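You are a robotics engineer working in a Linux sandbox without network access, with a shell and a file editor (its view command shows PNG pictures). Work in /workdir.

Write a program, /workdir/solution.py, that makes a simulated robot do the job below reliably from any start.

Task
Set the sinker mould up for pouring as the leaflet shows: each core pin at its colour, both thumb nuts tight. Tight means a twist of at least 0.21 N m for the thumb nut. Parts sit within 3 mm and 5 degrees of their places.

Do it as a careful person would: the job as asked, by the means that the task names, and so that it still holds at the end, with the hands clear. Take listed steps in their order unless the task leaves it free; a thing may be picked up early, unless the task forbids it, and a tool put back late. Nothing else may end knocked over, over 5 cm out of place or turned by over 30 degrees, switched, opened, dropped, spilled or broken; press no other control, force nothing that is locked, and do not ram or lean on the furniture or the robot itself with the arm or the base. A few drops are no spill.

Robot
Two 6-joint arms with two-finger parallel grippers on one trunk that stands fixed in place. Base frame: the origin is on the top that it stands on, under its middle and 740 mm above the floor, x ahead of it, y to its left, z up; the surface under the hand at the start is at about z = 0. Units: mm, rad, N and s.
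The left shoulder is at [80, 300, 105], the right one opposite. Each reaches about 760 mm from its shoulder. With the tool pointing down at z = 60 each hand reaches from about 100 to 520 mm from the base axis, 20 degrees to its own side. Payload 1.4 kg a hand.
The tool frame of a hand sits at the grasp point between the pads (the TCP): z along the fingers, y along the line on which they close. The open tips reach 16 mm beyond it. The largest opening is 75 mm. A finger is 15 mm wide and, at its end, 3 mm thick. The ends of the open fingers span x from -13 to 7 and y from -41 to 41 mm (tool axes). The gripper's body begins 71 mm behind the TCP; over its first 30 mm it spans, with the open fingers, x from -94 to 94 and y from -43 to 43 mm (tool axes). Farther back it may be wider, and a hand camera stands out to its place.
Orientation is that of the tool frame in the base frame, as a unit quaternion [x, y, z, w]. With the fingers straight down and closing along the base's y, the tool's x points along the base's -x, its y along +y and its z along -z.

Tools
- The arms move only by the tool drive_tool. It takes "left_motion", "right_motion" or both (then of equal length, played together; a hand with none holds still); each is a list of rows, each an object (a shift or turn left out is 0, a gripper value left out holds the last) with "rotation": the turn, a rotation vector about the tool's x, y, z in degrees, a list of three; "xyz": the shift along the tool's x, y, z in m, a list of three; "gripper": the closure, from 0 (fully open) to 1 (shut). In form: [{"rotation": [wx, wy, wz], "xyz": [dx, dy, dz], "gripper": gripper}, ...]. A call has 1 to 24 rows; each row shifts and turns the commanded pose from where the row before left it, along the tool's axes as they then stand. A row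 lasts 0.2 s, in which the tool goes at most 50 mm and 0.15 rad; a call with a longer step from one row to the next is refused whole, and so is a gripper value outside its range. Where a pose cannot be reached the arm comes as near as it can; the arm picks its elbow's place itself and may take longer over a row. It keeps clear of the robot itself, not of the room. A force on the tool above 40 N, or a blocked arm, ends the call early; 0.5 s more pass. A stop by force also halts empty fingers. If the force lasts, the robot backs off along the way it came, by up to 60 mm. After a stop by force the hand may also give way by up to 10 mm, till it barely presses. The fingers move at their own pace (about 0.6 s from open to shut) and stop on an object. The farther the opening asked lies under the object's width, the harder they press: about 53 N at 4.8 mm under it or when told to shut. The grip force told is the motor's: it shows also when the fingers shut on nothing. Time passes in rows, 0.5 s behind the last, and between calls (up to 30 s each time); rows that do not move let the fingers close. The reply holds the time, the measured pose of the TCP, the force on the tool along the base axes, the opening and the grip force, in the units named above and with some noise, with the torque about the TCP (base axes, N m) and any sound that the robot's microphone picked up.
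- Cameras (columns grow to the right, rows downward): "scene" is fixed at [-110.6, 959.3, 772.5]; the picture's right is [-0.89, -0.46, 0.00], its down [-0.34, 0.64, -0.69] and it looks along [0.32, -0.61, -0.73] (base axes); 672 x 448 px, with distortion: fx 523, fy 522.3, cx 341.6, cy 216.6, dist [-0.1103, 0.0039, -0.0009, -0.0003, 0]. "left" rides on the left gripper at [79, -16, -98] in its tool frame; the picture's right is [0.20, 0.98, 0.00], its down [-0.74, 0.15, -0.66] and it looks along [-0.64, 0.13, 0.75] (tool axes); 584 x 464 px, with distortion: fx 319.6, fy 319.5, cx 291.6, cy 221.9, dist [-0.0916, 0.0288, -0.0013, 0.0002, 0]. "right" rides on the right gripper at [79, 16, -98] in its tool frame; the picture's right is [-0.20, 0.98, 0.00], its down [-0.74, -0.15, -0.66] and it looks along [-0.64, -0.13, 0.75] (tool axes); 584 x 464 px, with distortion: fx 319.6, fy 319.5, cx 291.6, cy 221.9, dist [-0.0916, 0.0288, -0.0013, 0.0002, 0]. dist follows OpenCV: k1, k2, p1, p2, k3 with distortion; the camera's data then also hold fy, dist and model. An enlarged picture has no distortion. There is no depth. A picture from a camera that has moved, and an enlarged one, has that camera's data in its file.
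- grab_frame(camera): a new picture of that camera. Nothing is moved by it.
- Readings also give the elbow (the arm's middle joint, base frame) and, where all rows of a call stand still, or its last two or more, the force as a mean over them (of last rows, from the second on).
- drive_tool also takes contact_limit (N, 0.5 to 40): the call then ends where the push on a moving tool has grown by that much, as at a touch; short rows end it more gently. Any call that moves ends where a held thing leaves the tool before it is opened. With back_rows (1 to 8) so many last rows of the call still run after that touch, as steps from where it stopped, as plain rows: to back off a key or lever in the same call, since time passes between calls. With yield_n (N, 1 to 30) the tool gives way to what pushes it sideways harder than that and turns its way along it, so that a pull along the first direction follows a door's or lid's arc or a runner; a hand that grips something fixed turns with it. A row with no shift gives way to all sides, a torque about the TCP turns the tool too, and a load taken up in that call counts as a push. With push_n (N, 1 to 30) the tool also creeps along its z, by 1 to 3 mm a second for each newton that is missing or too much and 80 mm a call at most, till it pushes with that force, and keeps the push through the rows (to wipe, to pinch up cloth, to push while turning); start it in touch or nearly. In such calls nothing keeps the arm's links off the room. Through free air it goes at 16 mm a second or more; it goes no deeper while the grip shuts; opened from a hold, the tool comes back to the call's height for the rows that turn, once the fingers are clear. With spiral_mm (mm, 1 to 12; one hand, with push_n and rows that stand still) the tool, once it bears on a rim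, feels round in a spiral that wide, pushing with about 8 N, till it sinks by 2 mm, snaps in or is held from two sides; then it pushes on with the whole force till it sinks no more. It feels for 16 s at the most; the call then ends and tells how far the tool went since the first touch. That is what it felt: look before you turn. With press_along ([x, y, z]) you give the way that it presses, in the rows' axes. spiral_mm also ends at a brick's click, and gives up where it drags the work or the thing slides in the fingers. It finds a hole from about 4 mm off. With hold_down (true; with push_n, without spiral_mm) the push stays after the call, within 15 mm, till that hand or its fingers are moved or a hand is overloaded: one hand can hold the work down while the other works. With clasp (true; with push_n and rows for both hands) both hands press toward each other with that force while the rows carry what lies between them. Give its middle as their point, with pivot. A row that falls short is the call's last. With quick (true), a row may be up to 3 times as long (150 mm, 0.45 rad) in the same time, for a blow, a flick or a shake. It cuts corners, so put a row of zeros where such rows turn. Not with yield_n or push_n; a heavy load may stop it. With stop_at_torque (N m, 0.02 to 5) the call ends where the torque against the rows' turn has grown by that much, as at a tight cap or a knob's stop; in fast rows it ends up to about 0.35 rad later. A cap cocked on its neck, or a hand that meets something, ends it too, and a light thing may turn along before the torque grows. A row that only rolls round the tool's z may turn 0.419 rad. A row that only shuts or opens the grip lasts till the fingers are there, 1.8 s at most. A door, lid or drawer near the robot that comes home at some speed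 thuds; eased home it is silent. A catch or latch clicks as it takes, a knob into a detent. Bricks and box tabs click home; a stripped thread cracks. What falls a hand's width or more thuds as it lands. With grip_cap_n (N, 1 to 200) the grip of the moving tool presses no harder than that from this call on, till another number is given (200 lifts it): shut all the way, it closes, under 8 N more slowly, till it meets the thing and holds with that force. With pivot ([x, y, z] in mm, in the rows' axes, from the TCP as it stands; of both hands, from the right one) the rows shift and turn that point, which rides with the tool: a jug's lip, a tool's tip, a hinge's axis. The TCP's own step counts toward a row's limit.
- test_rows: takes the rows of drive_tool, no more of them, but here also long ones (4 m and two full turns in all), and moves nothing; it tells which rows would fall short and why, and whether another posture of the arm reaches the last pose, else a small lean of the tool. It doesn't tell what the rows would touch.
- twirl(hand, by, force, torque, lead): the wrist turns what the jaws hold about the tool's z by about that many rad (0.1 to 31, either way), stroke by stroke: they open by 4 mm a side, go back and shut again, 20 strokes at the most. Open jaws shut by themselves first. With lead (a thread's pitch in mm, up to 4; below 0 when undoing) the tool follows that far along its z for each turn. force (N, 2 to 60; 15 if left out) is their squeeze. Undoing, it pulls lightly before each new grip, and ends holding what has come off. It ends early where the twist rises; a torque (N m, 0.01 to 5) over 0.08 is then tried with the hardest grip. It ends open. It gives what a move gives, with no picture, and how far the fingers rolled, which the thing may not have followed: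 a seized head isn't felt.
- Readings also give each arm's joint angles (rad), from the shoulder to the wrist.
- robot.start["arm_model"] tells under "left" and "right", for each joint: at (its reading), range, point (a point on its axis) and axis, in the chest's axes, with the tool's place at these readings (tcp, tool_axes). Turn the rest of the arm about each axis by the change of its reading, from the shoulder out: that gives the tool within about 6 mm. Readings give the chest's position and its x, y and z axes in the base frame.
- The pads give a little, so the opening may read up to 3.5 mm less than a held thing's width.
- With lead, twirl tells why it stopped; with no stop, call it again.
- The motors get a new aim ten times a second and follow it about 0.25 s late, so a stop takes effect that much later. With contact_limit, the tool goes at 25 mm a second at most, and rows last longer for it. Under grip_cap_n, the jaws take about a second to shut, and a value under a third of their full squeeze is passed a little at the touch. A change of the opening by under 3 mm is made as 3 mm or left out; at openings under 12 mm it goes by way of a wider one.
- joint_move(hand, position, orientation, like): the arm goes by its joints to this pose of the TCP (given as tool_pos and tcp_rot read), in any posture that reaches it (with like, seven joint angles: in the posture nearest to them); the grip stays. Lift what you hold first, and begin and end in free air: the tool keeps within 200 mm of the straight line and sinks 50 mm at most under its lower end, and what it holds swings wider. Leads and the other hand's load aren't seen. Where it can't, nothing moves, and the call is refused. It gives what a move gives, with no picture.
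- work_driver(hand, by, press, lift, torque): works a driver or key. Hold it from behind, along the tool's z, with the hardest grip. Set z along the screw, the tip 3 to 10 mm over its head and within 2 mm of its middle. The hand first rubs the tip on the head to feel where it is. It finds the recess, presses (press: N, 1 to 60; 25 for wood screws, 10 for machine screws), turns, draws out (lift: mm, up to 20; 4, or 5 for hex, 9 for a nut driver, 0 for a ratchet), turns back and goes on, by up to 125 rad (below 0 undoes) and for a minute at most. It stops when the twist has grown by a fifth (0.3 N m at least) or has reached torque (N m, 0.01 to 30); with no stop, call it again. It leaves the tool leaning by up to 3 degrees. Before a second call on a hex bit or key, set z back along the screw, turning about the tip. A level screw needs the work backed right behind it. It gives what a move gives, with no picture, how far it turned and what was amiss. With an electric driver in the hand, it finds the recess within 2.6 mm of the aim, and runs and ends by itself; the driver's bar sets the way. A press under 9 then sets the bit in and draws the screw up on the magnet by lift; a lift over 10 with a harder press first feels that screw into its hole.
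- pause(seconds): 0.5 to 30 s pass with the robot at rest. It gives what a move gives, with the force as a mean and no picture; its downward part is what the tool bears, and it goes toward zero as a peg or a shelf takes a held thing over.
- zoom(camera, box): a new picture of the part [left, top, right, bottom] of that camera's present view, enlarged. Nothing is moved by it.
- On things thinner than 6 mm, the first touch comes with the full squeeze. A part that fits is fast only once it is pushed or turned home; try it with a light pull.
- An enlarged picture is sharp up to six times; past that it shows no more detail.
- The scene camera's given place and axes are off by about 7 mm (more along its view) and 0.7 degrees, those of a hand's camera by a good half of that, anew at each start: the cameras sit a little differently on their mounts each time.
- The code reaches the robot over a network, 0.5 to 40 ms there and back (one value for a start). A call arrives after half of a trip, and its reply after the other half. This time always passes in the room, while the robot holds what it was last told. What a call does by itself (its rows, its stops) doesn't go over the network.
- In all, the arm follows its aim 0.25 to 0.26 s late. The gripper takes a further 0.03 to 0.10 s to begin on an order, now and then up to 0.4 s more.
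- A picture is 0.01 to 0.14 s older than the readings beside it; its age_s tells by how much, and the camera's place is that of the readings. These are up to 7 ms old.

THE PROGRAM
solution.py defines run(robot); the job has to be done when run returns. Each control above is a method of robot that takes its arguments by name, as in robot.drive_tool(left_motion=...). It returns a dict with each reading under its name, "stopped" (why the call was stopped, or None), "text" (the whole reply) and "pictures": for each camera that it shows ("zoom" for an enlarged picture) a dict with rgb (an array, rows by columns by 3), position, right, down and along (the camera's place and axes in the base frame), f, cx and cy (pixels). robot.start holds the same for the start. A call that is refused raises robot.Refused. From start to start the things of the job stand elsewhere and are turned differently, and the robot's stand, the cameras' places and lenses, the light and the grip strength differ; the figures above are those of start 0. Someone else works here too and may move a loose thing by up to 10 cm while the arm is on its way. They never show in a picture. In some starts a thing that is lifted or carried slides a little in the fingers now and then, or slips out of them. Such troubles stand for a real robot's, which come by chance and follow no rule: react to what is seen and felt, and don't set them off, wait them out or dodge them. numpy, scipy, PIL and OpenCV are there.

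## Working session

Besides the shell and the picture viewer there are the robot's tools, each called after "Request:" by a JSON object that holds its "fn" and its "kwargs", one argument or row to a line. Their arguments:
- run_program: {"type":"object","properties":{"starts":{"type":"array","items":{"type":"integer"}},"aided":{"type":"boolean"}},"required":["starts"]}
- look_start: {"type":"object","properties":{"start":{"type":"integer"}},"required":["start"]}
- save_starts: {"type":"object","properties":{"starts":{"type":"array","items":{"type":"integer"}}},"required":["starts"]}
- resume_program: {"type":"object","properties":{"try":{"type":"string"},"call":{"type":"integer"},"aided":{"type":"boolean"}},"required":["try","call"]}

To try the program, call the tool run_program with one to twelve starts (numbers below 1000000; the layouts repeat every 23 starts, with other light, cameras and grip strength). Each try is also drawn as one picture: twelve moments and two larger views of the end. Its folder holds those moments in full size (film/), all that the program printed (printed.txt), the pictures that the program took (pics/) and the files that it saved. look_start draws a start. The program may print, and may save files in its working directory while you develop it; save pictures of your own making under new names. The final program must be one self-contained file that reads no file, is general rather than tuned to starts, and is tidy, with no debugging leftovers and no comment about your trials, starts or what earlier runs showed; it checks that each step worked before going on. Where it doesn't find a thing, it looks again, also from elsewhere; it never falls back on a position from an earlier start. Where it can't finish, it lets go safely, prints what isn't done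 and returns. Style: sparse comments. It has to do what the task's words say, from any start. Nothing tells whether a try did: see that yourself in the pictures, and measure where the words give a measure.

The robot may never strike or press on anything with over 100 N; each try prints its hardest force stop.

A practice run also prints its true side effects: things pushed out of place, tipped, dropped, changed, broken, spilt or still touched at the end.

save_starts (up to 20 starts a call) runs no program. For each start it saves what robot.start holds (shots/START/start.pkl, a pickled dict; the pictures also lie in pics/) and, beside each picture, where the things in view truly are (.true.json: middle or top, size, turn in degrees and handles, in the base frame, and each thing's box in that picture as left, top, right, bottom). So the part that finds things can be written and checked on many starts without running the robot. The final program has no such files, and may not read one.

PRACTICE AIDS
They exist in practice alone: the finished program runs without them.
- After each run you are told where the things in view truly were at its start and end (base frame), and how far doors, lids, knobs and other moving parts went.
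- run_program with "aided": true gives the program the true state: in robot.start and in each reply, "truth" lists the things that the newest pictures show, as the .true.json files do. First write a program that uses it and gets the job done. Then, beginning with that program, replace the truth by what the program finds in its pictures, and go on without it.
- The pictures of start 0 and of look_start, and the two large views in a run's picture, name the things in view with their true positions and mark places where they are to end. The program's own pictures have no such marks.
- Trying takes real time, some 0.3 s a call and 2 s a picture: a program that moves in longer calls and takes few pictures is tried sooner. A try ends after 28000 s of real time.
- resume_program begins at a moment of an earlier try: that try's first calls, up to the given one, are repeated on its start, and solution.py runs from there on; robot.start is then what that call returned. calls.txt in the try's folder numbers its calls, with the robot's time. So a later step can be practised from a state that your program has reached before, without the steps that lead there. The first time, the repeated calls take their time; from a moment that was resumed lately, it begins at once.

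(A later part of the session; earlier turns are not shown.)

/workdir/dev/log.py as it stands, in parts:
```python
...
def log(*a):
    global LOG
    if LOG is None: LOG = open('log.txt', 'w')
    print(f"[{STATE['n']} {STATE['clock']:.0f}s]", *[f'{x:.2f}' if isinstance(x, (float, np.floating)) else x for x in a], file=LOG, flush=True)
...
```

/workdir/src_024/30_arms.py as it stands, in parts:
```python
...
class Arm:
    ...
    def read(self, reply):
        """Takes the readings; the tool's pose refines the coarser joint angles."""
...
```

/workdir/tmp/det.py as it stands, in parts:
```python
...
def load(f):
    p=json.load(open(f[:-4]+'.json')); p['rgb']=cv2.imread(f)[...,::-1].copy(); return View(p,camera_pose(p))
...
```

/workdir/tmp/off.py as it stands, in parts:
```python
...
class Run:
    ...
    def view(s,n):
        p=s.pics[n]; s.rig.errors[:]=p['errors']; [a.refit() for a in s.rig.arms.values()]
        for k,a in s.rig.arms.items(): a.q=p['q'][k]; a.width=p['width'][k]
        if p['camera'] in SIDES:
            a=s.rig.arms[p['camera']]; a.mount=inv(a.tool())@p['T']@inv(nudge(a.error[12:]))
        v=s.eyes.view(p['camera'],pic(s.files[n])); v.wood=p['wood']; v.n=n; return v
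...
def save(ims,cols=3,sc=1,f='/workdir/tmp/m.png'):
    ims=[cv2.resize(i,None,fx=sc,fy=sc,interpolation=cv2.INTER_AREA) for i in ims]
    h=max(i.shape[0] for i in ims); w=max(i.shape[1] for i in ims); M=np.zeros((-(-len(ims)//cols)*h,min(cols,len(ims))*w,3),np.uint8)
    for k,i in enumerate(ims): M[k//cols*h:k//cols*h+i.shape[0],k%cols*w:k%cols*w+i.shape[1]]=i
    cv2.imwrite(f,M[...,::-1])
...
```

```bash
cd /workdir && sed -n '56,75p' runs/024_start55/log.txt | cut -c1-160; grep -E 'plan|TROUBLE' runs/024_start55/log.txt | cut -c1-200 | sed -n '10,60p' | awk 'NR%3==1'; cat tmp/off.py; cat dev/log.py
```

```text
[105 118s] go left [162. 203. 157.] [-0.23 -0.66  2.32  1.47  0.99  0.81] err [ 0.8 -0.  -2. ]
[106 118s] marks ['red', 'yellow', 'blue']
[106 118s] have stand[0. 0. 0.] z[0. 0. 1.] s0.00
[106 118s] have foot[ 54.2 300.4  -3.2] z[-0.01 -0.    1.  ] s0.00
[106 118s] have foot[  60. -300.    0.] z[0. 0. 1.] s0.00
[106 118s] have mould[281.3 158.5   0. ] z[0. 0. 1.] s0.00
[106 118s] have top[399.9 126.4   8. ] z[0. 0. 1.] s0.86
[106 118s] have peg board[247.5 173.4   0. ] z[0. 0. 1.] s0.80
[106 118s] have pin board[304.3 346.2   0.1] z[-0. -0.  1.] s0.80
[106 118s] have spacer[425.    0.9   5. ] z[ 0.01 -0.01  1.  ] s0.89
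[106 118s] have nut[235.1 -12.7   7.5] z[-0. -0.  1.] s0.77
[106 118s] have red[217.  271.9   6.7] z[-0.91 -0.42  0.01] s0.84
[106 118s] have spacer[ 44.1 -71.4   5. ] z[ 0. -0.  1.] s0.88
[106 118s] have dowel[219.3 247.6  15. ] z[-0.02  0.02  1.  ] s0.45
[106 118s] have dowel[420.9 256.1  14. ] z[0. 0. 1.] s0.88
[106 118s] have blue[178.9 383.6   7.2] z[ 0.53 -0.85  0.05] s0.62
[106 118s] have nut[136.6  83.1   7.5] z[-0.  0.  1.] s0.86
[106 118s] have dowel[276.5 468.2  14. ] z[ 0.01 -0.01  1.  ] s0.84
[106 118s] have yellow[ 84.6 462.6   6.8] z[-0.96 -0.29  0.03] s0.83
[106 118s] ===== ['dowel', 'dowel']
[344 476s] plan yellow[200.  460.    6.5] z[-0.87  0.5   0.  ] s0.87 [  0. -45.  26.] left 12.13 slack 1 grasp [ 30. -90.  18.   1.] z [ 0.  0. -1.] q [-0.76 -0.1   2.36  0.91  1.6  -1.28] stop None
[433 615s] plan yellow[200.  460.    6.5] z[-0.87  0.5   0.  ] s0.87 [  0. -45.  26.] left 12.13 slack 1 grasp [ 30. -90.  18.   1.] z [ 0.  0. -1.] q [-0.76 -0.1   2.36  0.91  1.6  -1.28] stop None
[495 713s] plan yellow[200.  460.    6.5] z[-0.87  0.5  -0.  ] s0.87 [  0. -45.  26.] left 12.13 slack 1 grasp [ 30. -90.  18.   1.] z [ 0.  0. -1.] q [-0.76 -0.1   2.36  0.91  1.6  -1.28] stop None
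[583 854s] plan yellow[200.  460.    6.5] z[-0.87  0.5   0.  ] s0.87 [  0. -45.  26.] left 12.13 slack 1 grasp [ 30. -90.  18.   1.] z [ 0. -0. -1.] q [-0.76 -0.1   2.36  0.91  1.6  -1.28] stop None
[645 951s] plan yellow[200.  460.    6.5] z[-0.87  0.5  -0.  ] s0.87 [  0. -45.  26.] left 12.13 slack 1 grasp [ 30. -90.  18.   1.] z [ 0.  0. -1.] q [-0.76 -0.1   2.36  0.91  1.6  -1.28] stop None
[734 1091s] plan yellow[200.  460.    6.5] z[-0.87  0.5   0.  ] s0.87 [  0. -45.  26.] left 12.13 slack 1 grasp [ 30. -90.  18.   1.] z [ 0.  0. -1.] q [-0.76 -0.1   2.36  0.91  1.6  -1.28] stop None
[796 1188s] plan yellow[200.  460.    6.5] z[-0.87  0.5   0.  ] s0.87 [  0. -45.  26.] left 12.13 slack 1 grasp [ 30. -90.  18.   1.] z [ 0.  0. -1.] q [-0.76 -0.1   2.36  0.91  1.6  -1.28] stop None
[843 1262s] plan blue[178.9 383.6   7.2] z[ 0.53 -0.85  0.05] s0.62 [ 33. -45.  26.] left 25.11 slack 0 grasp [  0. 100.  18.   0.] z [ 0.12 -0.19 -0.98] q [-0.55 -0.42  2.56  1.03  1.37 -1.57] stop [
[911 1384s] plan yellow[200.  460.    6.5] z[1. 0. 0.] s0.89 [  0. -45.  26.] left 12.07 slack 1 grasp [68. 90. 18.  1.] z [-0. -0. -1.] q [-0.55  0.21  2.03  0.93  1.59 -0.55] stop None
[980 1493s] TROUBLE in install the fingers do not get down to the blue
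[1046 1595s] plan blue[ 80.  130.    6.5] z[-1.  0.  0.] s0.82 [ 33. -45.  26.] right 11.98 slack 0 grasp [   0. -110.   18.    0.] z [-0.34 -0.   -0.94] q [1.29 0.8  1.24 1.2  1.24 1.28] stop None
[1118 1694s] plan blue[ 80.  130.    6.5] z[-1. -0.  0.] s0.82 [ 33. -45.  26.] right 10.56 slack 0 grasp [   0. -110.   18.    0.] z [-0.34 -0.   -0.94] q [1.31 0.77 1.27 1.16 1.22 1.34] stop None
[1201 1829s] plan blue[ 78.3 130.2  10.3] z[-0.95 -0.04 -0.29] s0.82 [ 33. -45.  26.] right 15.41 slack 0 grasp [   0. -110.   18.    0.] z [-0.05 -0.01 -1.  ] q [1.42 0.69 1.29 1.13 1.51 1.42] stop N
[1291 1962s] plan yellow[380.  460.    6.5] z[ 1. -0. -0.] s0.92 [  0. -45.  26.] left 12.05 slack 1 grasp [50. 90. 18.  1.] z [ 0. -0. -1.] q [-0.35  0.76  1.22  1.2   1.59 -0.36] stop None
[1381 2091s] plan yellow[380.  460.    6.5] z[ 1. -0.  0.] s0.92 [  0. -45.  26.] left 12.04 slack 1 grasp [50. 90. 18.  1.] z [-0. -0. -1.] q [-0.35  0.76  1.22  1.2   1.59 -0.36] stop None
[1443 2176s] plan yellow[380.  460.    6.5] z[ 1.  0. -0.] s0.92 [  0. -45.  26.] left 12.04 slack 1 grasp [50. 90. 18.  1.] z [ 0. -0. -1.] q [-0.35  0.76  1.22  1.2   1.59 -0.36] stop None
[1532 2302s] plan yellow[380.  460.    6.5] z[ 1. -0.  0.] s0.92 [  0. -45.  26.] left 12.04 slack 1 grasp [50. 90. 18.  1.] z [-0. -0. -1.] q [-0.35  0.76  1.22  1.2   1.59 -0.36] stop None
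import glob,json,pickle,sys,time
for f in sorted(glob.glob('/workdir/src/*.py')): exec(compile(open(f).read(),f,'exec'))
np.set_printoptions(precision=2,suppress=True,linewidth=190)
def pic(f):
    p=json.load(open(f[:-4]+'.json')); p['rgb']=cv2.imread(f)[...,::-1].copy(); return p
class Run:
    def __init__(s,d):
        s.d=d; s.L=pickle.load(open(d+'/log.pkl','rb')); s.pics={p['n']:p for p in s.L['pics']}
        fs=sorted(f for f in glob.glob(d+'/pics/*.png') if '/000_' not in f); fs.sort(key=lambda f:int(f.split('/')[-1].split('_')[0]))
        s.files=dict(zip(sorted(s.pics),fs))
        first=next(c[3] for c in s.L['calls'] if 'left_tool_pos' in c[3])
        class R: start=dict(first,pictures={c:pic(f'{d}/pics/000_{c}.png') for c in('scene','left','right')}); Refused=KeyError
        if 'start' in s.L: R.start.update(s.L['start'])
        s.robot=R(); s.rig=Rig(s.robot); s.eyes=Eyes(s.robot,s.rig); s.rig.errors[:]=s.L['errors']; [a.refit() for a in s.rig.arms.values()]; s.rig.first=s.L['first']; s.rig.cov=s.L['cov']
        s.things=[Thing(n,T,sc,None,p) for n,T,sc,p in s.L['things']]
    def view(s,n):
        p=s.pics[n]; s.rig.errors[:]=p['errors']; [a.refit() for a in s.rig.arms.values()]
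        for k,a in s.rig.arms.items(): a.q=p['q'][k]; a.width=p['width'][k]
        if p['camera'] in SIDES:
            a=s.rig.arms[p['camera']]; a.mount=inv(a.tool())@p['T']@inv(nudge(a.error[12:]))
        v=s.eyes.view(p['camera'],pic(s.files[n])); v.wood=p['wood']; v.n=n; return v
    def seeing(s,P,least=0):
        out=[]
        for n,p in s.pics.items():
            j=json.load(open(s.files[n][:-4]+'.json')); c=apply(inv(p['T']),P); uv=c[:2]/c[2]*j['f']+[j['cx'],j['cy']]
            if c[2]>0 and 60<uv[0]<520 and 60<uv[1]<400 and j['f']/c[2]>least: out.append((n,round(j['f']/c[2],1)))
        return out
def draw(v,shape,T,col=(0,255,0),im=None):
    im=v.rgb.copy() if im is None else im
    _,uv,_=v.trace(shape,T)
    for p,sh in zip(uv,v.shows(uv)):
        if abs(p).max()<5000: cv2.circle(im,tuple((p*8).round().astype(int)),8,col if sh else (255,0,255),-1,cv2.LINE_AA,3)
    return im
def save(ims,cols=3,sc=1,f='/workdir/tmp/m.png'):
    ims=[cv2.resize(i,None,fx=sc,fy=sc,interpolation=cv2.INTER_AREA) for i in ims]
    h=max(i.shape[0] for i in ims); w=max(i.shape[1] for i in ims); M=np.zeros((-(-len(ims)//cols)*h,min(cols,len(ims))*w,3),np.uint8)
    for k,i in enumerate(ims): M[k//cols*h:k//cols*h+i.shape[0],k%cols*w:k%cols*w+i.shape[1]]=i
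    cv2.imwrite(f,M[...,::-1])
def joint_log(r,name='left'):
    a=r.rig.arms[name]; T=None; out=[]
    for n,c,k,rep in r.L['calls']:
        if c=='joint_move' and k['hand']==name: T=pose(Rotation.from_quat(k['orientation']).as_matrix(),k['position']); Ts=[T]
        elif c=='drive_tool' and name+'_motion' in k and T is not None:
            Ts=[]
            for w in k[name+'_motion']: T=T@pose(rot(np.radians(w['rotation'])),np.array(w['xyz'])*1000); Ts.append(T)
        else: continue
        a.read(rep); out.append((n,np.array([solve_joints(a.side,inv(a.foot)@t) for t in Ts]),a.q.copy(),rep))
    return out
import re
def examined(d, names, least=0.0, cam=None):
    r=Run(d); out=[]
    for l in open(d+'/log.txt'):
        m=re.match(r'\[(\d+) .*examine (\w+) (\w+)\[(.*?)\] z\[(.*?)\] s(\S+) -> \w+\[(.*?)\] z\[(.*?)\] s(\S+)',l)
        if m and m[3] in names and float(m[9])>=least and (cam is None or m[2] in cam):
            f=lambda s:np.array(s.split(),float)
            mk=lambda p,z: pose(rot(np.cross(UP,unit(z))),p) if z[2]>.8 else lying(z,p)
            out.append((r,int(m[1]),m[3],mk(f(m[4]),f(m[5])),mk(f(m[7]),f(m[8])),float(m[9])))
    return out
def job_of(d):
    r=Run(d); j=Job(r.robot); L=r.L
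    j.rig.errors[:]=L['errors']; [a.refit() for a in j.arms]; j.rig.first=L['first']; j.rig.cov=L['cov']; j.rig.sightings=L['sightings']
    j.world.things=r.things; j.world.height=L['height']; j.world.bare=L['bare']; j.world.surveyed=True
    j.mould=j.world.named('mould')[0]; j.ready=[a for a in j.arms if j.rig.count(a.name)>=7]
    for a in j.arms:
        for c in L['calls'][::-1]:
            if a.name+'_joint angles' in c[3]: a.read(c[3]); break
    return j


# ================================================================ development only
import pickle, time, traceback, functools
np.set_printoptions(precision=2, suppress=True, linewidth=200)
LOG = None; T0 = time.time(); CALLS = []; PICS = []; TRUTH = {}; STATE = {'clock': 0, 'n': 0}
def log(*a):
    global LOG
    if LOG is None: LOG = open('log.txt', 'w')
    print(f"[{STATE['n']} {STATE['clock']:.0f}s]", *[f'{x:.2f}' if isinstance(x, (float, np.floating)) else x for x in a], file=LOG, flush=True)
class Rec:
    def __init__(s, robot): s.r = robot; s.start = robot.start; s.Refused = robot.Refused
    def __getattr__(s, name):
        def f(**k):
            STATE['n'] += 1
            if name == 'test_rows':
                r = s.r.test_rows(**k)
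                if 'every row' not in r['text']: log('TEST_ROWS', r['text'][:200])
                return r
            try: r = getattr(s.r, name)(**k)
            except s.Refused as e:
                log('REFUSED', name, str(e)[:300]); raise
            STATE['clock'] = r.get('clock', STATE['clock']); STATE['last'] = r
            odd = [l for l in r.get('text', '').split('\n') if 'sound' in l.lower() or 'heard' in l.lower()]
            if odd: log('SOUND', odd)
            if r.get('stopped'): log('STOPPED', name, r['stopped'])
            CALLS.append((STATE['n'], name, k, {a: b for a, b in r.items() if a != 'pictures'}))
            return r
        return f
_take = Eyes.view
def take(self, camera, picture):
    v = _take(self, camera, picture); v.n = STATE['n']
    if picture is self.lenses[camera]: return v
    PICS.append(dict(n=v.n, camera=camera, T=v.T.copy(), wood=v.wood, q={a.name: a.q.copy() for a in self.rig.arms.values()},
                     width={a.name: a.width for a in self.rig.arms.values()}, errors=self.rig.errors.copy()))
    return v
Eyes.view = take
def extra(job): pass
def show(t):
    return 'None' if t is None else f"{t.name}{t.at.round(1)} z{t.T[:3,2].round(2)} s{t.score:.2f}"
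def after(cls, name, fn):
    old = getattr(cls, name)
    def new(self, *a, **k):
        try: r = old(self, *a, **k)
        except Trouble as e:
            log('TROUBLE in', name, e); raise
        fn(self, r, *a, **k); return r
    setattr(cls, name, new)
after(Scout, 'see_mould', lambda s, r, v, *a: log('see_mould', v.camera, *(('None',) if r is None else (r.score, between(s.mould.T, r.T) * np.repeat([1, 57.3], 3)))))
after(Scout, 'go', lambda s, r, arm, q, *a, **k: log('go', arm.name, arm.tool()[:3, 3].round(), arm.q, 'err', between(arm.tool(q), arm.tool())[:3].round(1)))
def dump(job):
    h = np.clip(job.world.height, 0, 300) / 300 * 255
    im = cv2.resize(cv2.applyColorMap(h.astype(np.uint8), cv2.COLORMAP_TURBO), None, fx=4, fy=4, interpolation=cv2.INTER_NEAREST)
    for t in job.world.things:
        for b in t.kind.solids:
            P = (apply(t.T, hull(b))[:, :2] - GRID[0, 0, :2] + 5) * .4
            cv2.polylines(im, [cv2.convexHull(P[:, ::-1].astype(np.int32))], True, (255, 255, 255), 1)
    cv2.imwrite('map.png', im[::-1, ::-1])
    pickle.dump(dict(calls=CALLS, pics=PICS, things=[(t.name, t.T, t.score, t.placed) for t in job.world.things], height=job.world.height, bare=job.world.bare,
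                     start={k: v for k, v in job.robot.start.items() if k != 'pictures'}, errors=job.rig.errors, cov=job.rig.cov, first=job.rig.first, sightings=job.rig.sightings), open('log.pkl', 'wb'))
    log('real', time.time() - T0, 'cpu', time.process_time())
DEG = np.repeat([1, 57.3], 3)
after(Scout, 'examine', lambda s, r, c, g, reach: log('examine', c, show(g), '->', show(r)))
after(Carrier, 'choose', lambda s, r, slots: log('plan', show(r[0]), r[1].at, r[2].room.arm.name, r[2].cost, 'slack', r[2].room.slack, 'grasp', np.array([r[2].grasp.along, np.degrees(r[2].grasp.tilt), r[2].grasp.play, r[2].grasp.aside]), 'z', r[2].pick[:3, 2], 'q', r[2].room.arm.joints(r[2].pick), 'stop', None if r[2].stop is None else r[2].stop[:2, 3]))
after(Carrier, 'see_load', lambda s, r, arm, *a, **k: log('load', r.score, 'w', arm.width, arm.hold[:3, 3], arm.hold[:3, 2].round(3).tolist()))
after(Arm, 'glide', lambda s, r, T, *a, **k: log('  glide z', T[2, 3], 'miss', r, a[1:], k.get('press', ''), 'F', STATE['last'][s.name + '_wrist_force']))
after(Arm, 'press', lambda s, r, T, p, f: log('  press z', T[2, 3], 'miss', r, f, 'F', STATE['last'][s.name + '_wrist_force']))
after(Job, 'survey', lambda s, r: [log('have', show(t)) for t in s.world.things])
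after(Job, 'read_marks', lambda s, r: log('marks', r))
def before(cls, name, fn):
    old = getattr(cls, name)
    def new(self, *a, **k):
        fn(self, *a, **k); return old(self, *a, **k)
    setattr(cls, name, new)
_loc = locate
def locate(*a, **k):
    STATE['seen'] = r = _loc(*a, **k); return r
_mh = Job.mould_here
def mh(s, arm):
    STATE['mould'] = r = _mh(s, arm); return r
Job.mould_here = mh
_sp = Job.see_placed
def sp(s, arm, thing, slot):
    try: return _sp(s, arm, thing, slot)
    finally: log('placed', slot.name, STATE['seen'].score, between(slot.T, inv(STATE['mould']) @ STATE['seen'].T) * DEG)
Job.see_placed = sp
before(Job, 'install', lambda s, slots: log('=====', [t.name for t in slots]))
after(Job, 'install', lambda s, r, slots: log('DONE'))
for m in ('insert', 'tighten', 'push_home', 'put_aside'): after(Job, m, lambda *a: None)
before(Job, 'free_hands', lambda s: log('MISHAP free_hands'))
before(Job, 'lose', lambda s, t: log('LOSE', show(t)))
before(Job, 'look_for', lambda s, n: log('LOOK_FOR', n))
before(Job, 'lay_down', lambda s, arm, p: log('LAY', arm.load.name, p[:3, 3], p[:3, 2]))
before(Job, 'push_home', lambda s, arm, t, f: log('PUSH_HOME', f))
before(Job, 'calibrate', lambda s, arm: log('CALIBRATE', arm.name))
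after(Job, 'stroke', lambda s, r, arm, arc: log('stroke', r, len(arc), 'q6', arc[0][5], arm.q[5], arc[-1][5], 'off', arm.tool()[:3, 3] - arm.tool(arc[0])[:3, 3]))
after(Arm, 'wring', lambda s, r, p, t: log('  wr', s.twist, np.degrees(heading(s.tool()[:, 0])), STATE['last'][s.name + '_wrist_force'], np.degrees(s.aim - s.q)[5]))
after(Job, 'wring', lambda s, r, *a: log('wring', r))
def run(robot):
    job = Job(Rec(robot))
    try: job.work(); extra(job)
    except Exception: log(traceback.format_exc()); print('CRASH')
    dump(job)
```

```bash
cd /workdir && awk 'NR>300' runs/024_start50/log.txt | grep -E '=====|DONE|TROUBLE|STOPPED|LOSE|LOOK_FOR|LAY|plan|placed' | cut -c1-190 | head -70; python - <<'E'
import cv2,numpy as np,glob
fs=sorted(glob.glob('/workdir/runs/024_start50/film/*.png'))
ims=[cv2.imread(f) for f in (fs[4],fs[6],fs[8],fs[11])]
print(ims[0].shape)
cv2.imwrite('/workdir/tmp/m.png',np.vstack([np.hstack(ims[:2]),np.hstack(ims[2:])]))
E
```

```text
[495 634s] LAY red [350.  430.    6.5] [1. 0. 0.]
[511 655s] ===== ['red', 'yellow', 'blue']
[511 655s] plan red[350.  430.    6.5] z[ 1. -0. -0.] s0.74 [-33. -45.  26.] left 6.24 slack 0 grasp [ 0. 90. 18.  0.] z [ 0.  0. -1.] q [-0.36  0.43  1.74  1.01  1.59 -0.38] stop None
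[533 682s] TROUBLE in insert something holds the hand up
[535 685s] TROUBLE in install something holds the hand up
[537 687s] LAY red [350.  430.    6.5] [1. 0. 0.]
[553 709s] ===== ['red', 'yellow', 'blue']
[553 709s] plan red[350.  430.    6.5] z[1. 0. 0.] s0.79 [-33. -45.  26.] left 9.24 slack 0 grasp [ 0. 90. 18.  0.] z [-0. -0. -1.] q [-0.36  0.43  1.74  1.01  1.59 -0.38] stop None
[577 740s] TROUBLE in insert something holds the hand up
[579 742s] TROUBLE in install something holds the hand up
[581 744s] LAY red [350.  430.    6.5] [1. 0. 0.]
[599 770s] ===== ['red', 'yellow', 'blue']
[599 770s] plan red[350.  430.    6.5] z[ 1. -0.  0.] s0.80 [-33. -45.  26.] left 12.23 slack 0 grasp [ 0. 90. 18.  0.] z [-0.  0. -1.] q [-0.36  0.43  1.74  1.01  1.59 -0.38] stop None
[625 805s] TROUBLE in insert something holds the hand up
[627 807s] TROUBLE in install something holds the hand up
[629 809s] LAY red [350.  430.    6.5] [1. 0. 0.]
[645 832s] ===== ['red', 'yellow', 'blue']
[645 832s] plan red[350.  430.    6.5] z[ 1.  0. -0.] s0.81 [-33. -45.  26.] left 15.23 slack 0 grasp [ 0. 90. 18.  0.] z [ 0.  0. -1.] q [-0.36  0.43  1.74  1.01  1.59 -0.38] stop None
[667 859s] TROUBLE in insert something holds the hand up
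[669 861s] TROUBLE in install something holds the hand up
[671 863s] LAY red [350.  430.    6.5] [0.87 0.5  0.  ]
[687 886s] ===== ['red', 'yellow', 'blue']
[687 886s] plan red[350.  430.    6.5] z[ 0.87  0.5  -0.  ] s0.81 [-33. -45.  26.] left 18.27 slack 0 grasp [ 0. 90. 18.  0.] z [ 0.  0. -1.] q [-0.42  0.44  1.73  1.02  1.59  0.08] stop Non
[841 1101s] placed red 0.28 [ 4.36 -1.33 -0.54 -0.72 -0.02  2.49]
[849 1110s] placed red 0.32 [ 2.68  0.83  1.39 -3.77 -0.1   1.42]
[853 1115s] placed red 0.28 [ 5.02 -0.26 -0.58 -0.68 -0.04  3.24]
[857 1120s] placed red 0.33 [ 2.72  0.81  1.68 -3.34 -0.08  1.46]
[861 1124s] placed red 0.29 [ 4.72 -0.31 -0.51 -0.83 -0.04  3.02]
[863 1129s] LOSE red[231.  390.7  31.1] z[ 1.   -0.01 -0.03] s0.81
[868 1134s] TROUBLE in install the red is not at its place
[868 1134s] ===== ['red', 'yellow', 'blue']
[868 1134s] plan red[196.9 387.4   8.2] z[1.  0.  0.1] s0.76 [-33. -45.  26.] left 24.34 slack 0 grasp [ 0. 90. 18.  0.] z [ 0.1  0.  -1. ] q [-0.46 -0.26  2.47  0.88  1.55 -0.48] stop None
[873 1150s] plan yellow[171.8 390.1   6.6] z[-0.35  0.93  0.  ] s0.76 [  0. -45.  26.] left 12.21 slack 1 grasp [68. 90. 18.  1.] z [-0.  0. -1.] q [-1.17 -0.16  2.4   0.93  1.6   0.74] stop
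[890 1183s] LAY yellow [170.  460.    6.5] [-0.5   0.87  0.  ]
[904 1201s] plan yellow[170.  460.    6.5] z[-0.5   0.87  0.  ] s0.78 [  0. -45.  26.] left 12.08 slack 1 grasp [68. 90. 18.  1.] z [-0. -0. -1.] q [-1.33  0.05  2.21  0.92  1.6   0.74] stop
[922 1231s] LAY yellow [140.  520.    6.5] [0. 1. 0.]
[935 1249s] plan yellow[140.  520.    6.5] z[-0.  1.  0.] s0.78 [  0. -45.  26.] left 12.02 slack 1 grasp [68. 90. 18.  1.] z [-0. -0. -1.] q [-1.31  0.33  1.86  0.98  1.6   0.24] stop None
[942 1264s] plan yellow[139.6 519.2   8.5] z[-0.02  0.99 -0.17] s0.78 [  0. -45.  26.] left 13.41 slack 1 grasp [ 30. 100.  18.   1.] z [-0.    0.01 -1.  ] q [-1.28  0.2   2.05  0.92  1.6   
[959 1295s] LAY yellow [140.  550.    6.5] [0. 1. 0.]
[972 1312s] plan yellow[140.  550.    6.5] z[-0.  1.  0.] s0.78 [  0. -45.  26.] left 12.03 slack 1 grasp [30. 90. 18.  1.] z [-0. -0. -1.] q [-1.3   0.3   1.9   0.97  1.6   0.24] stop None
[988 1339s] LAY yellow [140.  580.    6.5] [0. 1. 0.]
[1001 1356s] plan yellow[140.  580.    6.5] z[ 0.  1. -0.] s0.78 [  0. -45.  26.] left 12.02 slack 1 grasp [30. 90. 18.  1.] z [ 0.  0. -1.] q [-1.32  0.41  1.76  1.01  1.6   0.22] stop None
[1018 1383s] LAY yellow [140.  610.    6.5] [0. 1. 0.]
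[1031 1400s] TROUBLE in install the yellow cannot be brought round
[1034 1403s] ===== ['red', 'yellow', 'blue']
[1034 1403s] plan yellow[140.  610.    6.5] z[0. 1. 0.] s0.78 [  0. -45.  26.] left 12.02 slack 1 grasp [50. 90. 18.  1.] z [-0. -0. -1.] q [-1.35  0.59  1.48  1.1   1.6   0.19] stop None
[1050 1430s] LAY yellow [140.  610.    6.5] [0. 1. 0.]
[1063 1447s] plan yellow[140.  610.    6.5] z[0. 1. 0.] s0.78 [  0. -45.  26.] left 12.02 slack 1 grasp [50. 90. 18.  1.] z [-0. -0. -1.] q [-1.35  0.59  1.48  1.1   1.6   0.19] stop None
[1080 1474s] LAY yellow [140.  610.    6.5] [0. 1. 0.]
[1093 1491s] plan yellow[140.  610.    6.5] z[-0.  1. -0.] s0.78 [  0. -45.  26.] left 12.02 slack 1 grasp [50. 90. 18.  1.] z [ 0. -0. -1.] q [-1.35  0.59  1.48  1.1   1.6   0.19] stop None
[1109 1517s] LAY yellow [140.  610.    6.5] [0. 1. 0.]
[1122 1535s] plan yellow[140.  610.    6.5] z[ 0.  1. -0.] s0.78 [  0. -45.  26.] left 12.02 slack 1 grasp [50. 90. 18.  1.] z [ 0.  0. -1.] q [-1.35  0.59  1.48  1.1   1.6   0.19] stop None
[1139 1561s] LAY yellow [140.  610.    6.5] [0. 1. 0.]
[1152 1578s] plan yellow[140.  610.    6.5] z[ 0.  1. -0.] s0.78 [  0. -45.  26.] left 12.02 slack 1 grasp [50. 90. 18.  1.] z [ 0.  0. -1.] q [-1.35  0.59  1.48  1.1   1.6   0.19] stop None
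[1166 1602s] STOPPED drive_tool stopped in row 7 (left hand): the held thing left the tool; the commanded pose is now the measured one
[1166 1602s] TROUBLE in install stopped in row 7 (left hand): the held thing left the tool; the commanded pose is now the measured one
[1170 1606s] LAY yellow [140.  610.    6.5] [0. 1. 0.]
[1186 1626s] ===== ['red', 'yellow', 'blue']
[1186 1626s] plan yellow[140.  610.    6.5] z[ 0.  1. -0.] s0.78 [  0. -45.  26.] left 12.02 slack 1 grasp [50. 90. 18.  1.] z [ 0.  0. -1.] q [-1.35  0.59  1.48  1.1   1.6   0.19] stop None
[1202 1653s] LAY yellow [140.  610.    6.5] [0. 1. 0.]
[1215 1670s] plan yellow[140.  610.    6.5] z[0. 1. 0.] s0.78 [  0. -45.  26.] left 12.02 slack 1 grasp [50. 90. 18.  1.] z [ 0. -0. -1.] q [-1.35  0.59  1.48  1.1   1.6   0.19] stop None
[1231 1696s] LAY yellow [140.  610.    6.5] [0. 1. 0.]
[1245 1714s] plan yellow[140.  610.    6.5] z[-0.  1.  0.] s0.78 [  0. -45.  26.] left 12.02 slack 1 grasp [50. 90. 18.  1.] z [-0. -0. -1.] q [-1.35  0.59  1.48  1.1   1.6   0.19] stop None
[1261 1740s] LAY yellow [140.  610.    6.5] [0. 1. 0.]
[1274 1757s] plan yellow[140.  610.    6.5] z[ 0.  1. -0.] s0.78 [  0. -45.  26.] left 12.02 slack 1 grasp [50. 90. 18.  1.] z [ 0. -0. -1.] q [-1.35  0.59  1.48  1.1   1.6   0.19] stop None
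[1290 1782s] LAY yellow [140.  610.    6.5] [0. 1. 0.]
[1304 1800s] plan yellow[140.  610.    6.5] z[ 0.  1. -0.] s0.78 [  0. -45.  26.] left 12.02 slack 1 grasp [50. 90. 18.  1.] z [-0.  0. -1.] q [-1.35  0.59  1.48  1.1   1.6   0.19] stop None
[1320 1825s] LAY yellow [140.  610.    6.5] [0. 1. 0.]
[1333 1842s] TROUBLE in install the yellow cannot be brought round
[1336 1846s] ===== ['red', 'yellow', 'blue']
(400, 640, 3)
```

```bash
cd /workdir && cat > tmp/t.py <<'E'
exec(open('/workdir/tmp/off.py').read())
r=Run('/workdir/runs/024_start50')
ns=sorted(r.pics)
print([(n,r.pics[n]['camera']) for n in ns if 345<n<400])
save([r.view(n).rgb for n in (350,373,385,393)],2)
E
python tmp/t.py
```

```text
[(350, 'left'), (351, 'left'), (352, 'left'), (353, 'left'), (354, 'left'), (355, 'left'), (356, 'left'), (357, 'left'), (358, 'left'), (359, 'scene'), (360, 'scene'), (361, 'scene'), (362, 'scene'), (363, 'scene'), (364, 'scene'), (365, 'scene'), (366, 'scene'), (367, 'scene'), (368, 'scene'), (369, 'scene'), (370, 'scene'), (373, 'left'), (374, 'left'), (375, 'left'), (376, 'left'), (377, 'left'), (378, 'left'), (379, 'left'), (380, 'left'), (381, 'left'), (382, 'left'), (385, 'left'), (386, 'left'), (387, 'left'), (388, 'left'), (389, 'left'), (390, 'left'), (393, 'left'), (394, 'left'), (395, 'left'), (396, 'left'), (397, 'left'), (398, 'left')]
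```

View /workdir/tmp/m.png

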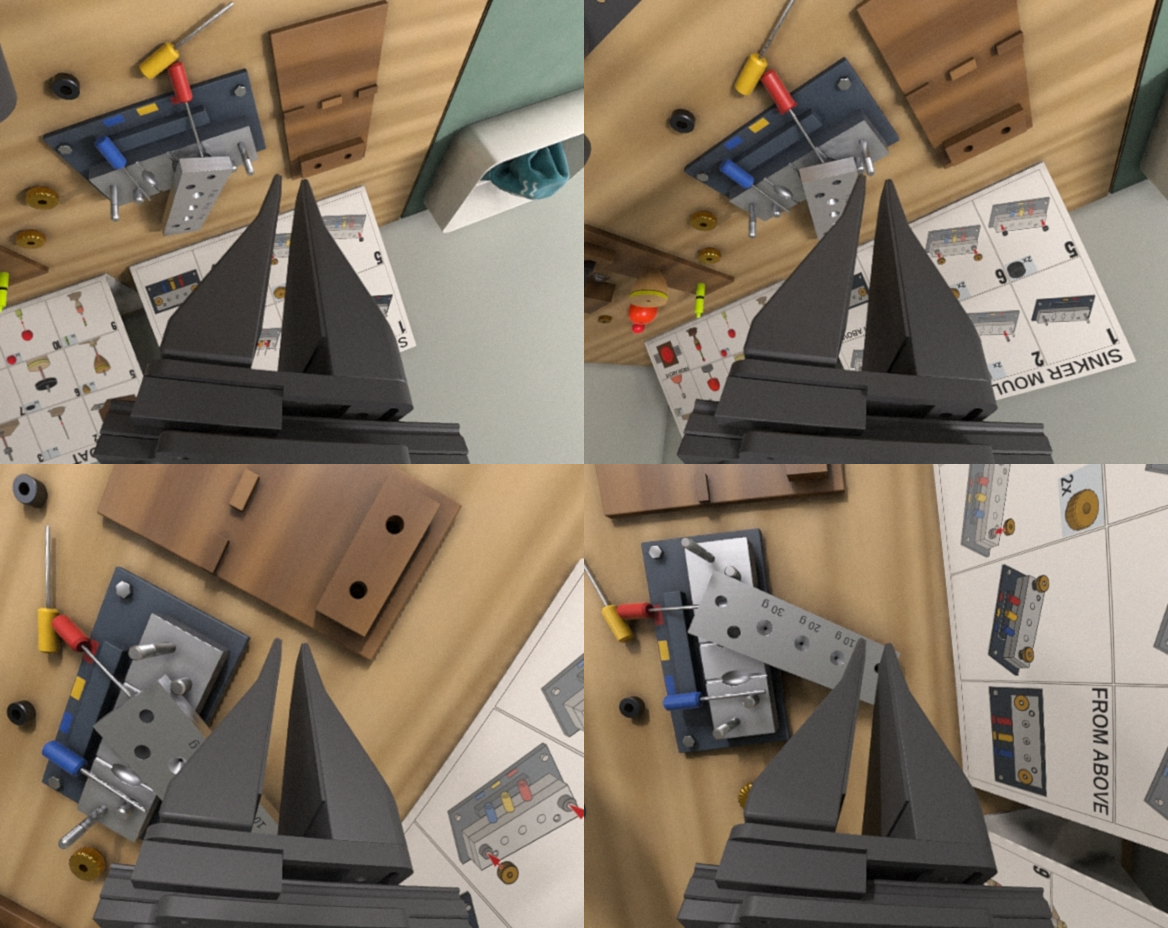

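```bash
cd /workdir && cat > tmp/t.py <<'E'
import glob,re,pickle,numpy as np
np.set_printoptions(precision=0,suppress=True)
n=0
for d in sorted(glob.glob('runs/0[12][0-9]_start*')):
    if int(d[5:8])<15: continue
    try: L=open(d+'/log.txt').read().split('\n'); P=pickle.load(open(d+'/log.pkl','rb'))
    except Exception: continue
    n+=1; name=None
    calls={c[0]:c for c in P['calls']}
    for l in L:
        m=re.match(r'\[(\d+) (\d+)s\] plan (\w+)\[(.*?)\]',l)
        if m: name=m[3]; at=m[4]
        m=re.match(r'\[(\d+) (\d+)s\] STOPPED.*\((\w+) hand.*left the tool',l)
        if m: 
            c=calls[int(m[1])]
            print(d,name,'from',at,'t',m[2],'at',np.array(c[3][m[3]+'_tool_pos']),'w',c[3][m[3]+'_gripper_width'],'mould',P['first'][:2,3])
print(n)
E
python tmp/t.py; sed -n '1,200p' src/10_shapes.py | grep -n "board\|TOP_RIM\|def top" 
```

```text
84:TOP_RIM = frame(-86, 86, -27, 27, 8, 4)
86:TOP_FACE = np.vstack([TOP_RIM, TOP_HOLES] + [ring(7., 8, 14, (x, 0)) for x in GROOVES])
114:def pin_board(eye):
118:def peg_board(eye):
119:    """The board of the float kit beside the mould, with its stem, belly and antenna."""
178:    'pin board': Kind(pin_board,
183:    'peg board': Kind(peg_board,Traceback (most recent call last):
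  File "/workdir/tmp/t.py", line 16, in <module>
    print(d,name,'from',at,'t',m[2],'at',np.array(c[3][m[3]+'_tool_pos']),'w',c[3][m[3]+'_gripper_width'],'mould',P['first'][:2,3])
                        ^^
NameError: name 'at' is not defined
```

```bash
cd /workdir && cat src/20_vision.py
```

```text
# ---------------------------------------------------------------- pictures

OPPONENT = np.array([[.58, 1.1, .6], [.58, -1.1, .6], [.58, 0, -1.2]], np.float32)


def camera_pose(picture):
    axes = np.column_stack([picture['right'], picture['down'], picture['along']])
    return pose(Rotation.from_matrix(axes).as_matrix(), picture['position'])


def sample(image, uv):
    uv = np.clip(uv, -9999, 9999).astype(np.float32)
    if uv.ndim == 2:
        return sample(image, uv[None])[0]
    return cv2.remap(image, uv, None, cv2.INTER_LINEAR, borderMode=cv2.BORDER_REPLICATE)


def shades(rgb):
    """Log redness, blueness and brightness."""
    r, g, b = np.moveaxis(np.log(np.asarray(rgb, np.float32) + 8), -1, 0)
    return np.stack([r - g, b - (r + g) / 2, (r + g + b) / 3], -1)


def has_tint(shade, tint):
    """Tests shades that are taken relative to the table's wood."""
    red, blue, bright = np.moveaxis(shade, -1, 0)
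    return {'red': (red > 0.42) & (blue > -0.3),
            'yellow': (blue < -0.25) & (red > -0.22) & (red < 0.3),
            'blue': (blue > 0.8) & (red < -0.4),
            'grey': (blue > 0.13) & (red < 0.02),
            'brown': (blue < 0.13) & (blue > -0.25) & (red > -0.12) & (red < 0.35),
            'dark wood': (abs(blue) < 0.2) & (red > 0.02) & (red < 0.35) & (bright < -0.08),
            'wood': (abs(blue) < 0.13) & (abs(red) < 0.1)}[tint]


def edge_field(image, mask, blur):
    """Edge directions as doubled angles, of length near 1 on clear edges."""
    image = cv2.GaussianBlur(image, (0, 0), blur)
    gx, gy = cv2.Sobel(image, -1, 1, 0, scale=0.125), cv2.Sobel(image, -1, 0, 1, scale=0.125)
    xx, yy, xy = (np.einsum('ijk,ijk->ij', a, b) for a, b in ((gx, gx), (gy, gy), (gx, gy)))
    floor = 9 * np.median((xx + yy)[mask]) + 1 / blur ** 2 if mask.any() else 1.
    return (np.dstack([xx - yy, 2 * xy]) * (mask / (xx + yy + floor))[..., None]).astype(np.float32)


def doubled(n):
    return np.column_stack([n[:, 0] ** 2 - n[:, 1] ** 2, 2 * n[:, 0] * n[:, 1]])


class View:
    """A picture, with the pose of its camera and a mask of what the robot leaves open."""

    def __init__(self, picture, T, camera='scene', q=None):
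        self.rgb, self.T, self.camera, self.q = picture['rgb'], T, camera, q
        self.size = np.array(self.rgb.shape[1::-1])
        self.f = np.array([picture['f'], picture.get('fy', picture['f'])])
        self.centre = np.array([picture['cx'], picture['cy']])
        self.dist = np.array(picture.get('dist', np.zeros(5)), float)
        self.wood = np.zeros(3)
        self.open = np.ones(self.rgb.shape[:2], np.uint8)
        self.screens = []
        self.image = cv2.GaussianBlur(self.rgb.astype(np.float32), (0, 0), 0.7) @ OPPONENT
        self.grain = float(np.median(norm(self.image[::3, 2:] - self.image[::3, :-2]))) / 2

    @property
    def eye(self):
        return self.T[:3, 3]

    def project(self, points):
        P = (np.asarray(points, float) - self.eye) @ self.T[:3, :3]
        depth = np.maximum(P[..., 2], 1.)
        x, y = P[..., 0] / depth, P[..., 1] / depth
        k1, k2, p1, p2, k3 = self.dist
        r = np.minimum(x * x + y * y, 2.)
        gain = 1 + r * (k1 + r * (k2 + r * k3)) + np.clip(2 * (p1 * y + p2 * x), -0.01, 0.01)
        return np.stack([x * gain + p2 * r, y * gain + p1 * r], -1) * self.f + self.centre

    def ray(self, uv):
        K = np.array([[self.f[0], 0, self.centre[0]], [0, self.f[1], self.centre[1]], [0, 0, 1]])
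        flat = cv2.undistortPoints(np.array(uv, float).reshape(1, 1, 2), K, self.dist)
        return self.T[:3, :3] @ unit(np.append(flat, 1))

    def at_height(self, uv, z):
        ray = self.ray(uv)
        return self.eye + ray * (z - self.eye[2]) / min(ray[2], -0.02)

    def scale(self, points):
        """Pixels to the mm at these points."""
        return self.f[0] / np.maximum((points - self.eye) @ self.T[:3, 2], 1.)

    def shows(self, uv, border=3):
        shown = np.all((uv > border) & (uv < self.size - 1 - border), -1)
        u, v = uv[shown].astype(int).T
        shown[shown] = self.open[v, u] > 0
        return shown

    def steep(self, points, least=0.42):
        return unit(self.eye - points)[..., 2] > least

    def sees(self, points):
        return self.shows(self.project(points), 12) & self.steep(points)

    def copy(self):
        twin = copy(self)
        twin.open = self.open.copy()
        return twin

    def paint(self, mask, points, margin, value):
        """Fills in the convex body that these points span."""
        points = points[(points - self.eye) @ self.T[:3, 2] > 10]
        if len(points) > 1:
            outline = cv2.convexHull(np.clip(self.project(points), -2e4, 2e4).astype(np.int32))
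            cv2.fillConvexPoly(mask, outline, value)
            rim = int(2 * margin * np.median(self.scale(points)))
            cv2.polylines(mask, [outline], True, value, int(np.clip(rim, 1, 600)))

    def hide(self, points, margin):
        self.paint(self.open, points, margin, 0)

    def screen(self, T, box):
        """Notes a solid that may hide edges; a round one is turned to face the eye."""
        T = T @ shift(*box[:3])
        if box[6]:
            T = T @ pose(rz(heading(apply(inv(T), self.eye))))
        self.screens = [*self.screens, (inv(T), box[3:6] + 1)]

    def shade_map(self):
        return shades(cv2.GaussianBlur(self.rgb, (0, 0), 1.2)) - self.wood.astype(np.float32)

    def shade(self, points):
        uv = self.project(points)
        shown = self.shows(uv)
        return shades(np.median(sample(self.rgb, uv[shown] if shown.any() else uv), 0)) - self.wood

    def blobs(self, tint, z, smallest, largest):
        """Centre and long axis, at height z, of each patch of that tint and area."""
        mask = has_tint(self.shade_map(), tint)
        n, labels, stats, centres = cv2.connectedComponentsWithStats(mask * self.open)
        for i in range(1, n):
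            if stats[i, 4] < 12:
                continue
            centre = self.at_height(centres[i], z)
            if smallest < stats[i, 4] / self.scale(centre) ** 2 < largest:
                spread = np.cov(np.nonzero(labels == i)[::-1])
                yield centre, self.at_height(centres[i] + np.linalg.eigh(spread)[1][:, 1], z) - centre

    def trace(self, shape, T):
        """Points on the edges of a shape, with their pixels and the normals there."""
        E = shape(apply(inv(T), self.eye))
        points = apply(T, E[:, :3])
        uv = self.project(points)
        along = unit(self.project(apply(T, E[:, :3] + 0.1 * E[:, 3:])) - uv)
        for into, half in self.screens:
            uv[behind(apply(into, points), apply(into, self.eye), -half, half)] = -9999
        return E[:, :3], uv, along[:, ::-1] * (1, -1)

    def edges_near(self, uv, normal, reach):
        """Offsets and strengths (0 to 1) of the edges that cross each normal."""
        steps = np.arange(-np.ceil(reach) - 2, np.ceil(reach) + 2.1, 0.5)
        spots = uv[:, None] + steps[:, None] * normal[:, None]
        along = (normal[:, ::-1] * (1, -1))[:, None]
        profile = sum(sample(self.image, spots + k * along) for k in (-1.6, 0, 1.6)) / 3
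        slope = norm(profile[:, 4:] - profile[:, :-4]) / 2
        a, b, c = slope[:, :-2], slope[:, 1:-1], slope[:, 2:]
        peak = (b >= a) & (b > c)
        offset = steps[3:-3] + peak * 0.25 * (a - c) / np.minimum(a - 2 * b + c, -1e-6)
        return offset, peak * b * b / (b * b + (1.6 * self.grain + 0.6) ** 2)


def fit(view, shape, T, expected, doubt, reach):
    """Draws a shape onto the picture's edges. Gives its pose, a score and its covariance."""
    prior = np.linalg.inv(doubt)
    scale = view.scale(T[:3, 3])
    sharp = max(0.6, 0.13 * scale)
    for span in np.geomspace(max(reach, 3 * sharp), 3 * sharp, 3):
        points, uv, normal = view.trace(shape, T)
        shown = view.shows(uv)
        if shown.sum() < 12:
            return expected, 0., doubt
        points, uv, normal = points[shown], uv[shown], normal[shown]
        offsets, strengths = view.edges_near(uv, normal, span)
        P = apply(T, points)
        slide = np.column_stack([((view.project(P + d) - uv) * normal).sum(1) * 100
                                 for d in np.eye(3) * 0.01])
        J = np.hstack([slide, np.cross(P - T[:3, 3], slide)])
        rows, start, step = np.arange(len(uv)), T, np.zeros(6)
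        for width in np.geomspace(span / 1.5, span / 3, 3):
            gaps = offsets - (J @ step)[:, None]
            weights = strengths * np.exp(-0.5 * (gaps / width) ** 2)
            best = weights.argmax(1)
            weighted = J.T * weights[rows, best] / sharp ** 2
            cov = np.linalg.inv(weighted @ J + prior)
            step += cov @ (weighted @ gaps[rows, best] - prior @ between(expected, T))
            T = moved(start, step)
    return T, weights[rows, best].sum() / max(len(rows), 0.4 * len(shown)), cov


def clarity(view, shape, T):
    """How well the picture's edges bear out what it shows of a shape."""
    _, uv, normal = view.trace(shape, T)
    shown = view.shows(uv)
    if shown.sum() < 6:
        return 0.3
    sharp = max(0.9, 0.25 * view.scale(T[:3, 3]))
    offsets, strengths = view.edges_near(uv[shown], normal[shown], 2 * sharp)
    return (strengths * np.exp(-0.5 * (offsets / sharp) ** 2)).max(1).mean()


def spread(level, height, tilt, turn):
    return np.diag(np.square([level, level, height, tilt, tilt, turn]))


def locate(view, name, T, doubt, reach, turns=(0.,), shape=None):
    """Finds a thing within reach of the pose T."""
    shape, tell = (shape, None) if shape else (KINDS[name].shape, KINDS[name].tell)
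    scale = view.scale(T[:3, 3])
    step = max(1., reach * scale / 22, 0.3 * scale)
    field = edge_field(view.image, view.open > 0, max(1., 0.6 * step))
    ticks = np.arange(0, reach * scale + step, step)
    shifts = np.array(list(product(np.r_[-ticks[:0:-1], ticks], repeat=2)), np.float32)
    middle = view.project(T[:3, 3])
    guesses = []
    for turn in turns:
        guess = moved(T, (0, 0, 0, 0, 0, turn))
        _, uv, normal = view.trace(shape, guess)
        spots = np.clip(uv, -9999, 9999).astype(np.float32)[:, None] + shifts
        match = np.einsum('ijk,ik->j', cv2.remap(field, spots, None, cv2.INTER_NEAREST),
                          doubled(normal))
        for _ in range(3):
            i = match.argmax()
            swing = rot(np.cross(view.ray(middle), view.ray(middle + shifts[i])))
            guesses.append((match[i], pose(swing, view.eye - swing @ view.eye) @ guess))
            match[norm(shifts - shifts[i]) < 2.5 * step] = -np.inf
    guesses.sort(key=lambda g: -g[0])
    fits = [Thing(name, *fit(view, shape, g, T, doubt, 3 * step)) for _, g in guesses[:5]]
    for thing in fits if tell else ():
        thing.score = np.sqrt(thing.score * clarity(view, tell, thing.T))
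    return max(fits, key=lambda thing: thing.score)


def outlines(view, kind, area, cell, turns, least):
    """Poses at which the top face of a kind of thing matches the picture, best first."""
    z = kind.rest + kind.outline[:, 2].mean()
    shown = area[view.shows(view.project(area + z * UP), 0)]
    if len(shown) < 4:
        return []
    low, high = shown.min(0) - 30, shown.max(0) + 30
    x, y = np.meshgrid(np.arange(low[0], high[0], cell), np.arange(low[1], high[1], cell))
    uv = view.project(np.dstack([x, y, z + 0 * x]))
    smooth = cv2.GaussianBlur(view.image, (0, 0), max(0.3, 0.4 * cell * np.median(view.scale(shown))))
    field = edge_field(sample(smooth, uv), view.shows(uv), 1.)
    half = int(norm(kind.outline[:, :2]).max() / cell) + 2
    scores = []
    for turn in turns:
        u, v, _ = np.round(kind.outline[:, :3] @ rz(turn).T / cell + half).astype(int).T
        kernel = np.zeros((2 * half + 1, 2 * half + 1, 2), np.float32)
        np.add.at(kernel, (v, u), -doubled(kind.outline[:, 3:] @ rz(turn).T) / len(u))
        scores.append(sum(cv2.filter2D(field[..., i], -1, kernel[..., i],
                                       borderType=cv2.BORDER_CONSTANT) for i in (0, 1)))
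    best, which = np.max(scores, 0), np.argmax(scores, 0)
    peaks = np.argwhere((best > least) & (best == ndimage.maximum_filter(best, 9)))
    return [pose(rz(turns[which[i, j]]), (x[i, j], y[i, j], kind.rest))
            for i, j in sorted(peaks, key=lambda p: -best[p[0], p[1]])[:150]]


def looks_right(view, name, T):
    kind = KINDS[name]
    on_side = name == 'dowel' and abs(T[2, 2]) < 0.5
    skin = line((-5, 0, -12), (-5, 0, 12), 6)[:, :3] if on_side else kind.skin
    return bool(has_tint(view.shade(apply(T, skin)), kind.tint))


def on_table(view, name, T):
    """Whether wood shows round a thing, unlike round the drawings on a leaflet."""
    reach = KINDS[name].solids[0][3:6].max() + 15
    uv = view.project(ring(reach, 0, 40, T[:2, 3])[:, :3])
    wood = has_tint(shades(sample(view.rgb, uv)) - view.wood, 'brown')[view.shows(uv)]
    return wood.sum() > 0.3 * len(wood)


def find_large(view, name, area):
    """The best match for a board, the mould or its top half; or None."""
    whole = 2 * np.pi if name == 'mould' else np.pi
    guesses = [T for T in outlines(view, KINDS[name], area, 3., np.arange(0, whole, 0.05), 0.15)
               if looks_right(view, name, T) and on_table(view, name, T)][:7]
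    if name != 'mould':
        guesses += [T @ pose(rz(np.pi)) for T in guesses]
    found = [locate(view, name, T, spread(20, 3, 0.015, 0.1), 8, (-0.03, 0, 0.03)) for T in guesses]
    return max(found, key=lambda thing: thing.score, default=None)


def find_lying_dowels(view, area):
    guesses = [lying(axis, centre - 3 * UP) for centre, axis in view.blobs('grey', 8, 50, 450)]
    matches = (lying(T[:3, 0], T[:3, 3])
               for T in outlines(view, LYING_DOWEL, area, 1.2, np.arange(0, np.pi, 0.16), 0.28))
    guesses += islice((T for T in matches if looks_right(view, 'dowel', T)), 12)
    found = [locate(view, 'dowel', T, spread(10, 0.5, 0.01, 0.3), 6, np.arange(-0.6, 0.61, 0.12)) for T in guesses]
    return [thing for thing in found if view.shows(view.project(thing.span)).mean() > 0.8]


def find_small(view, area):
    """Dowels, core pins, spacers and nuts."""
    found = find_lying_dowels(view, area)
    for name in ROUND:
        found += [locate(view, name, T, spread(10, 0.5, 0.01, 0.01), 2)
                  for T in outlines(view, KINDS[name], area, 0.8, [0.], 0.35)[:12] if looks_right(view, name, T)]
    for colour in COLOURS:
        for centre, axis in view.blobs(colour, 6.5, 150, 900):
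            found += [locate(view, colour, lying(way * unit(axis) + slope * UP, centre),
                             spread(10, 1, 0.04, 0.3), 5, np.arange(-0.4, 0.41, 0.04))
                      for way in (-1, 1) for slope in (0, 0.14)]
    return [thing for thing in found if looks_right(view, thing.name, thing.T)]
```

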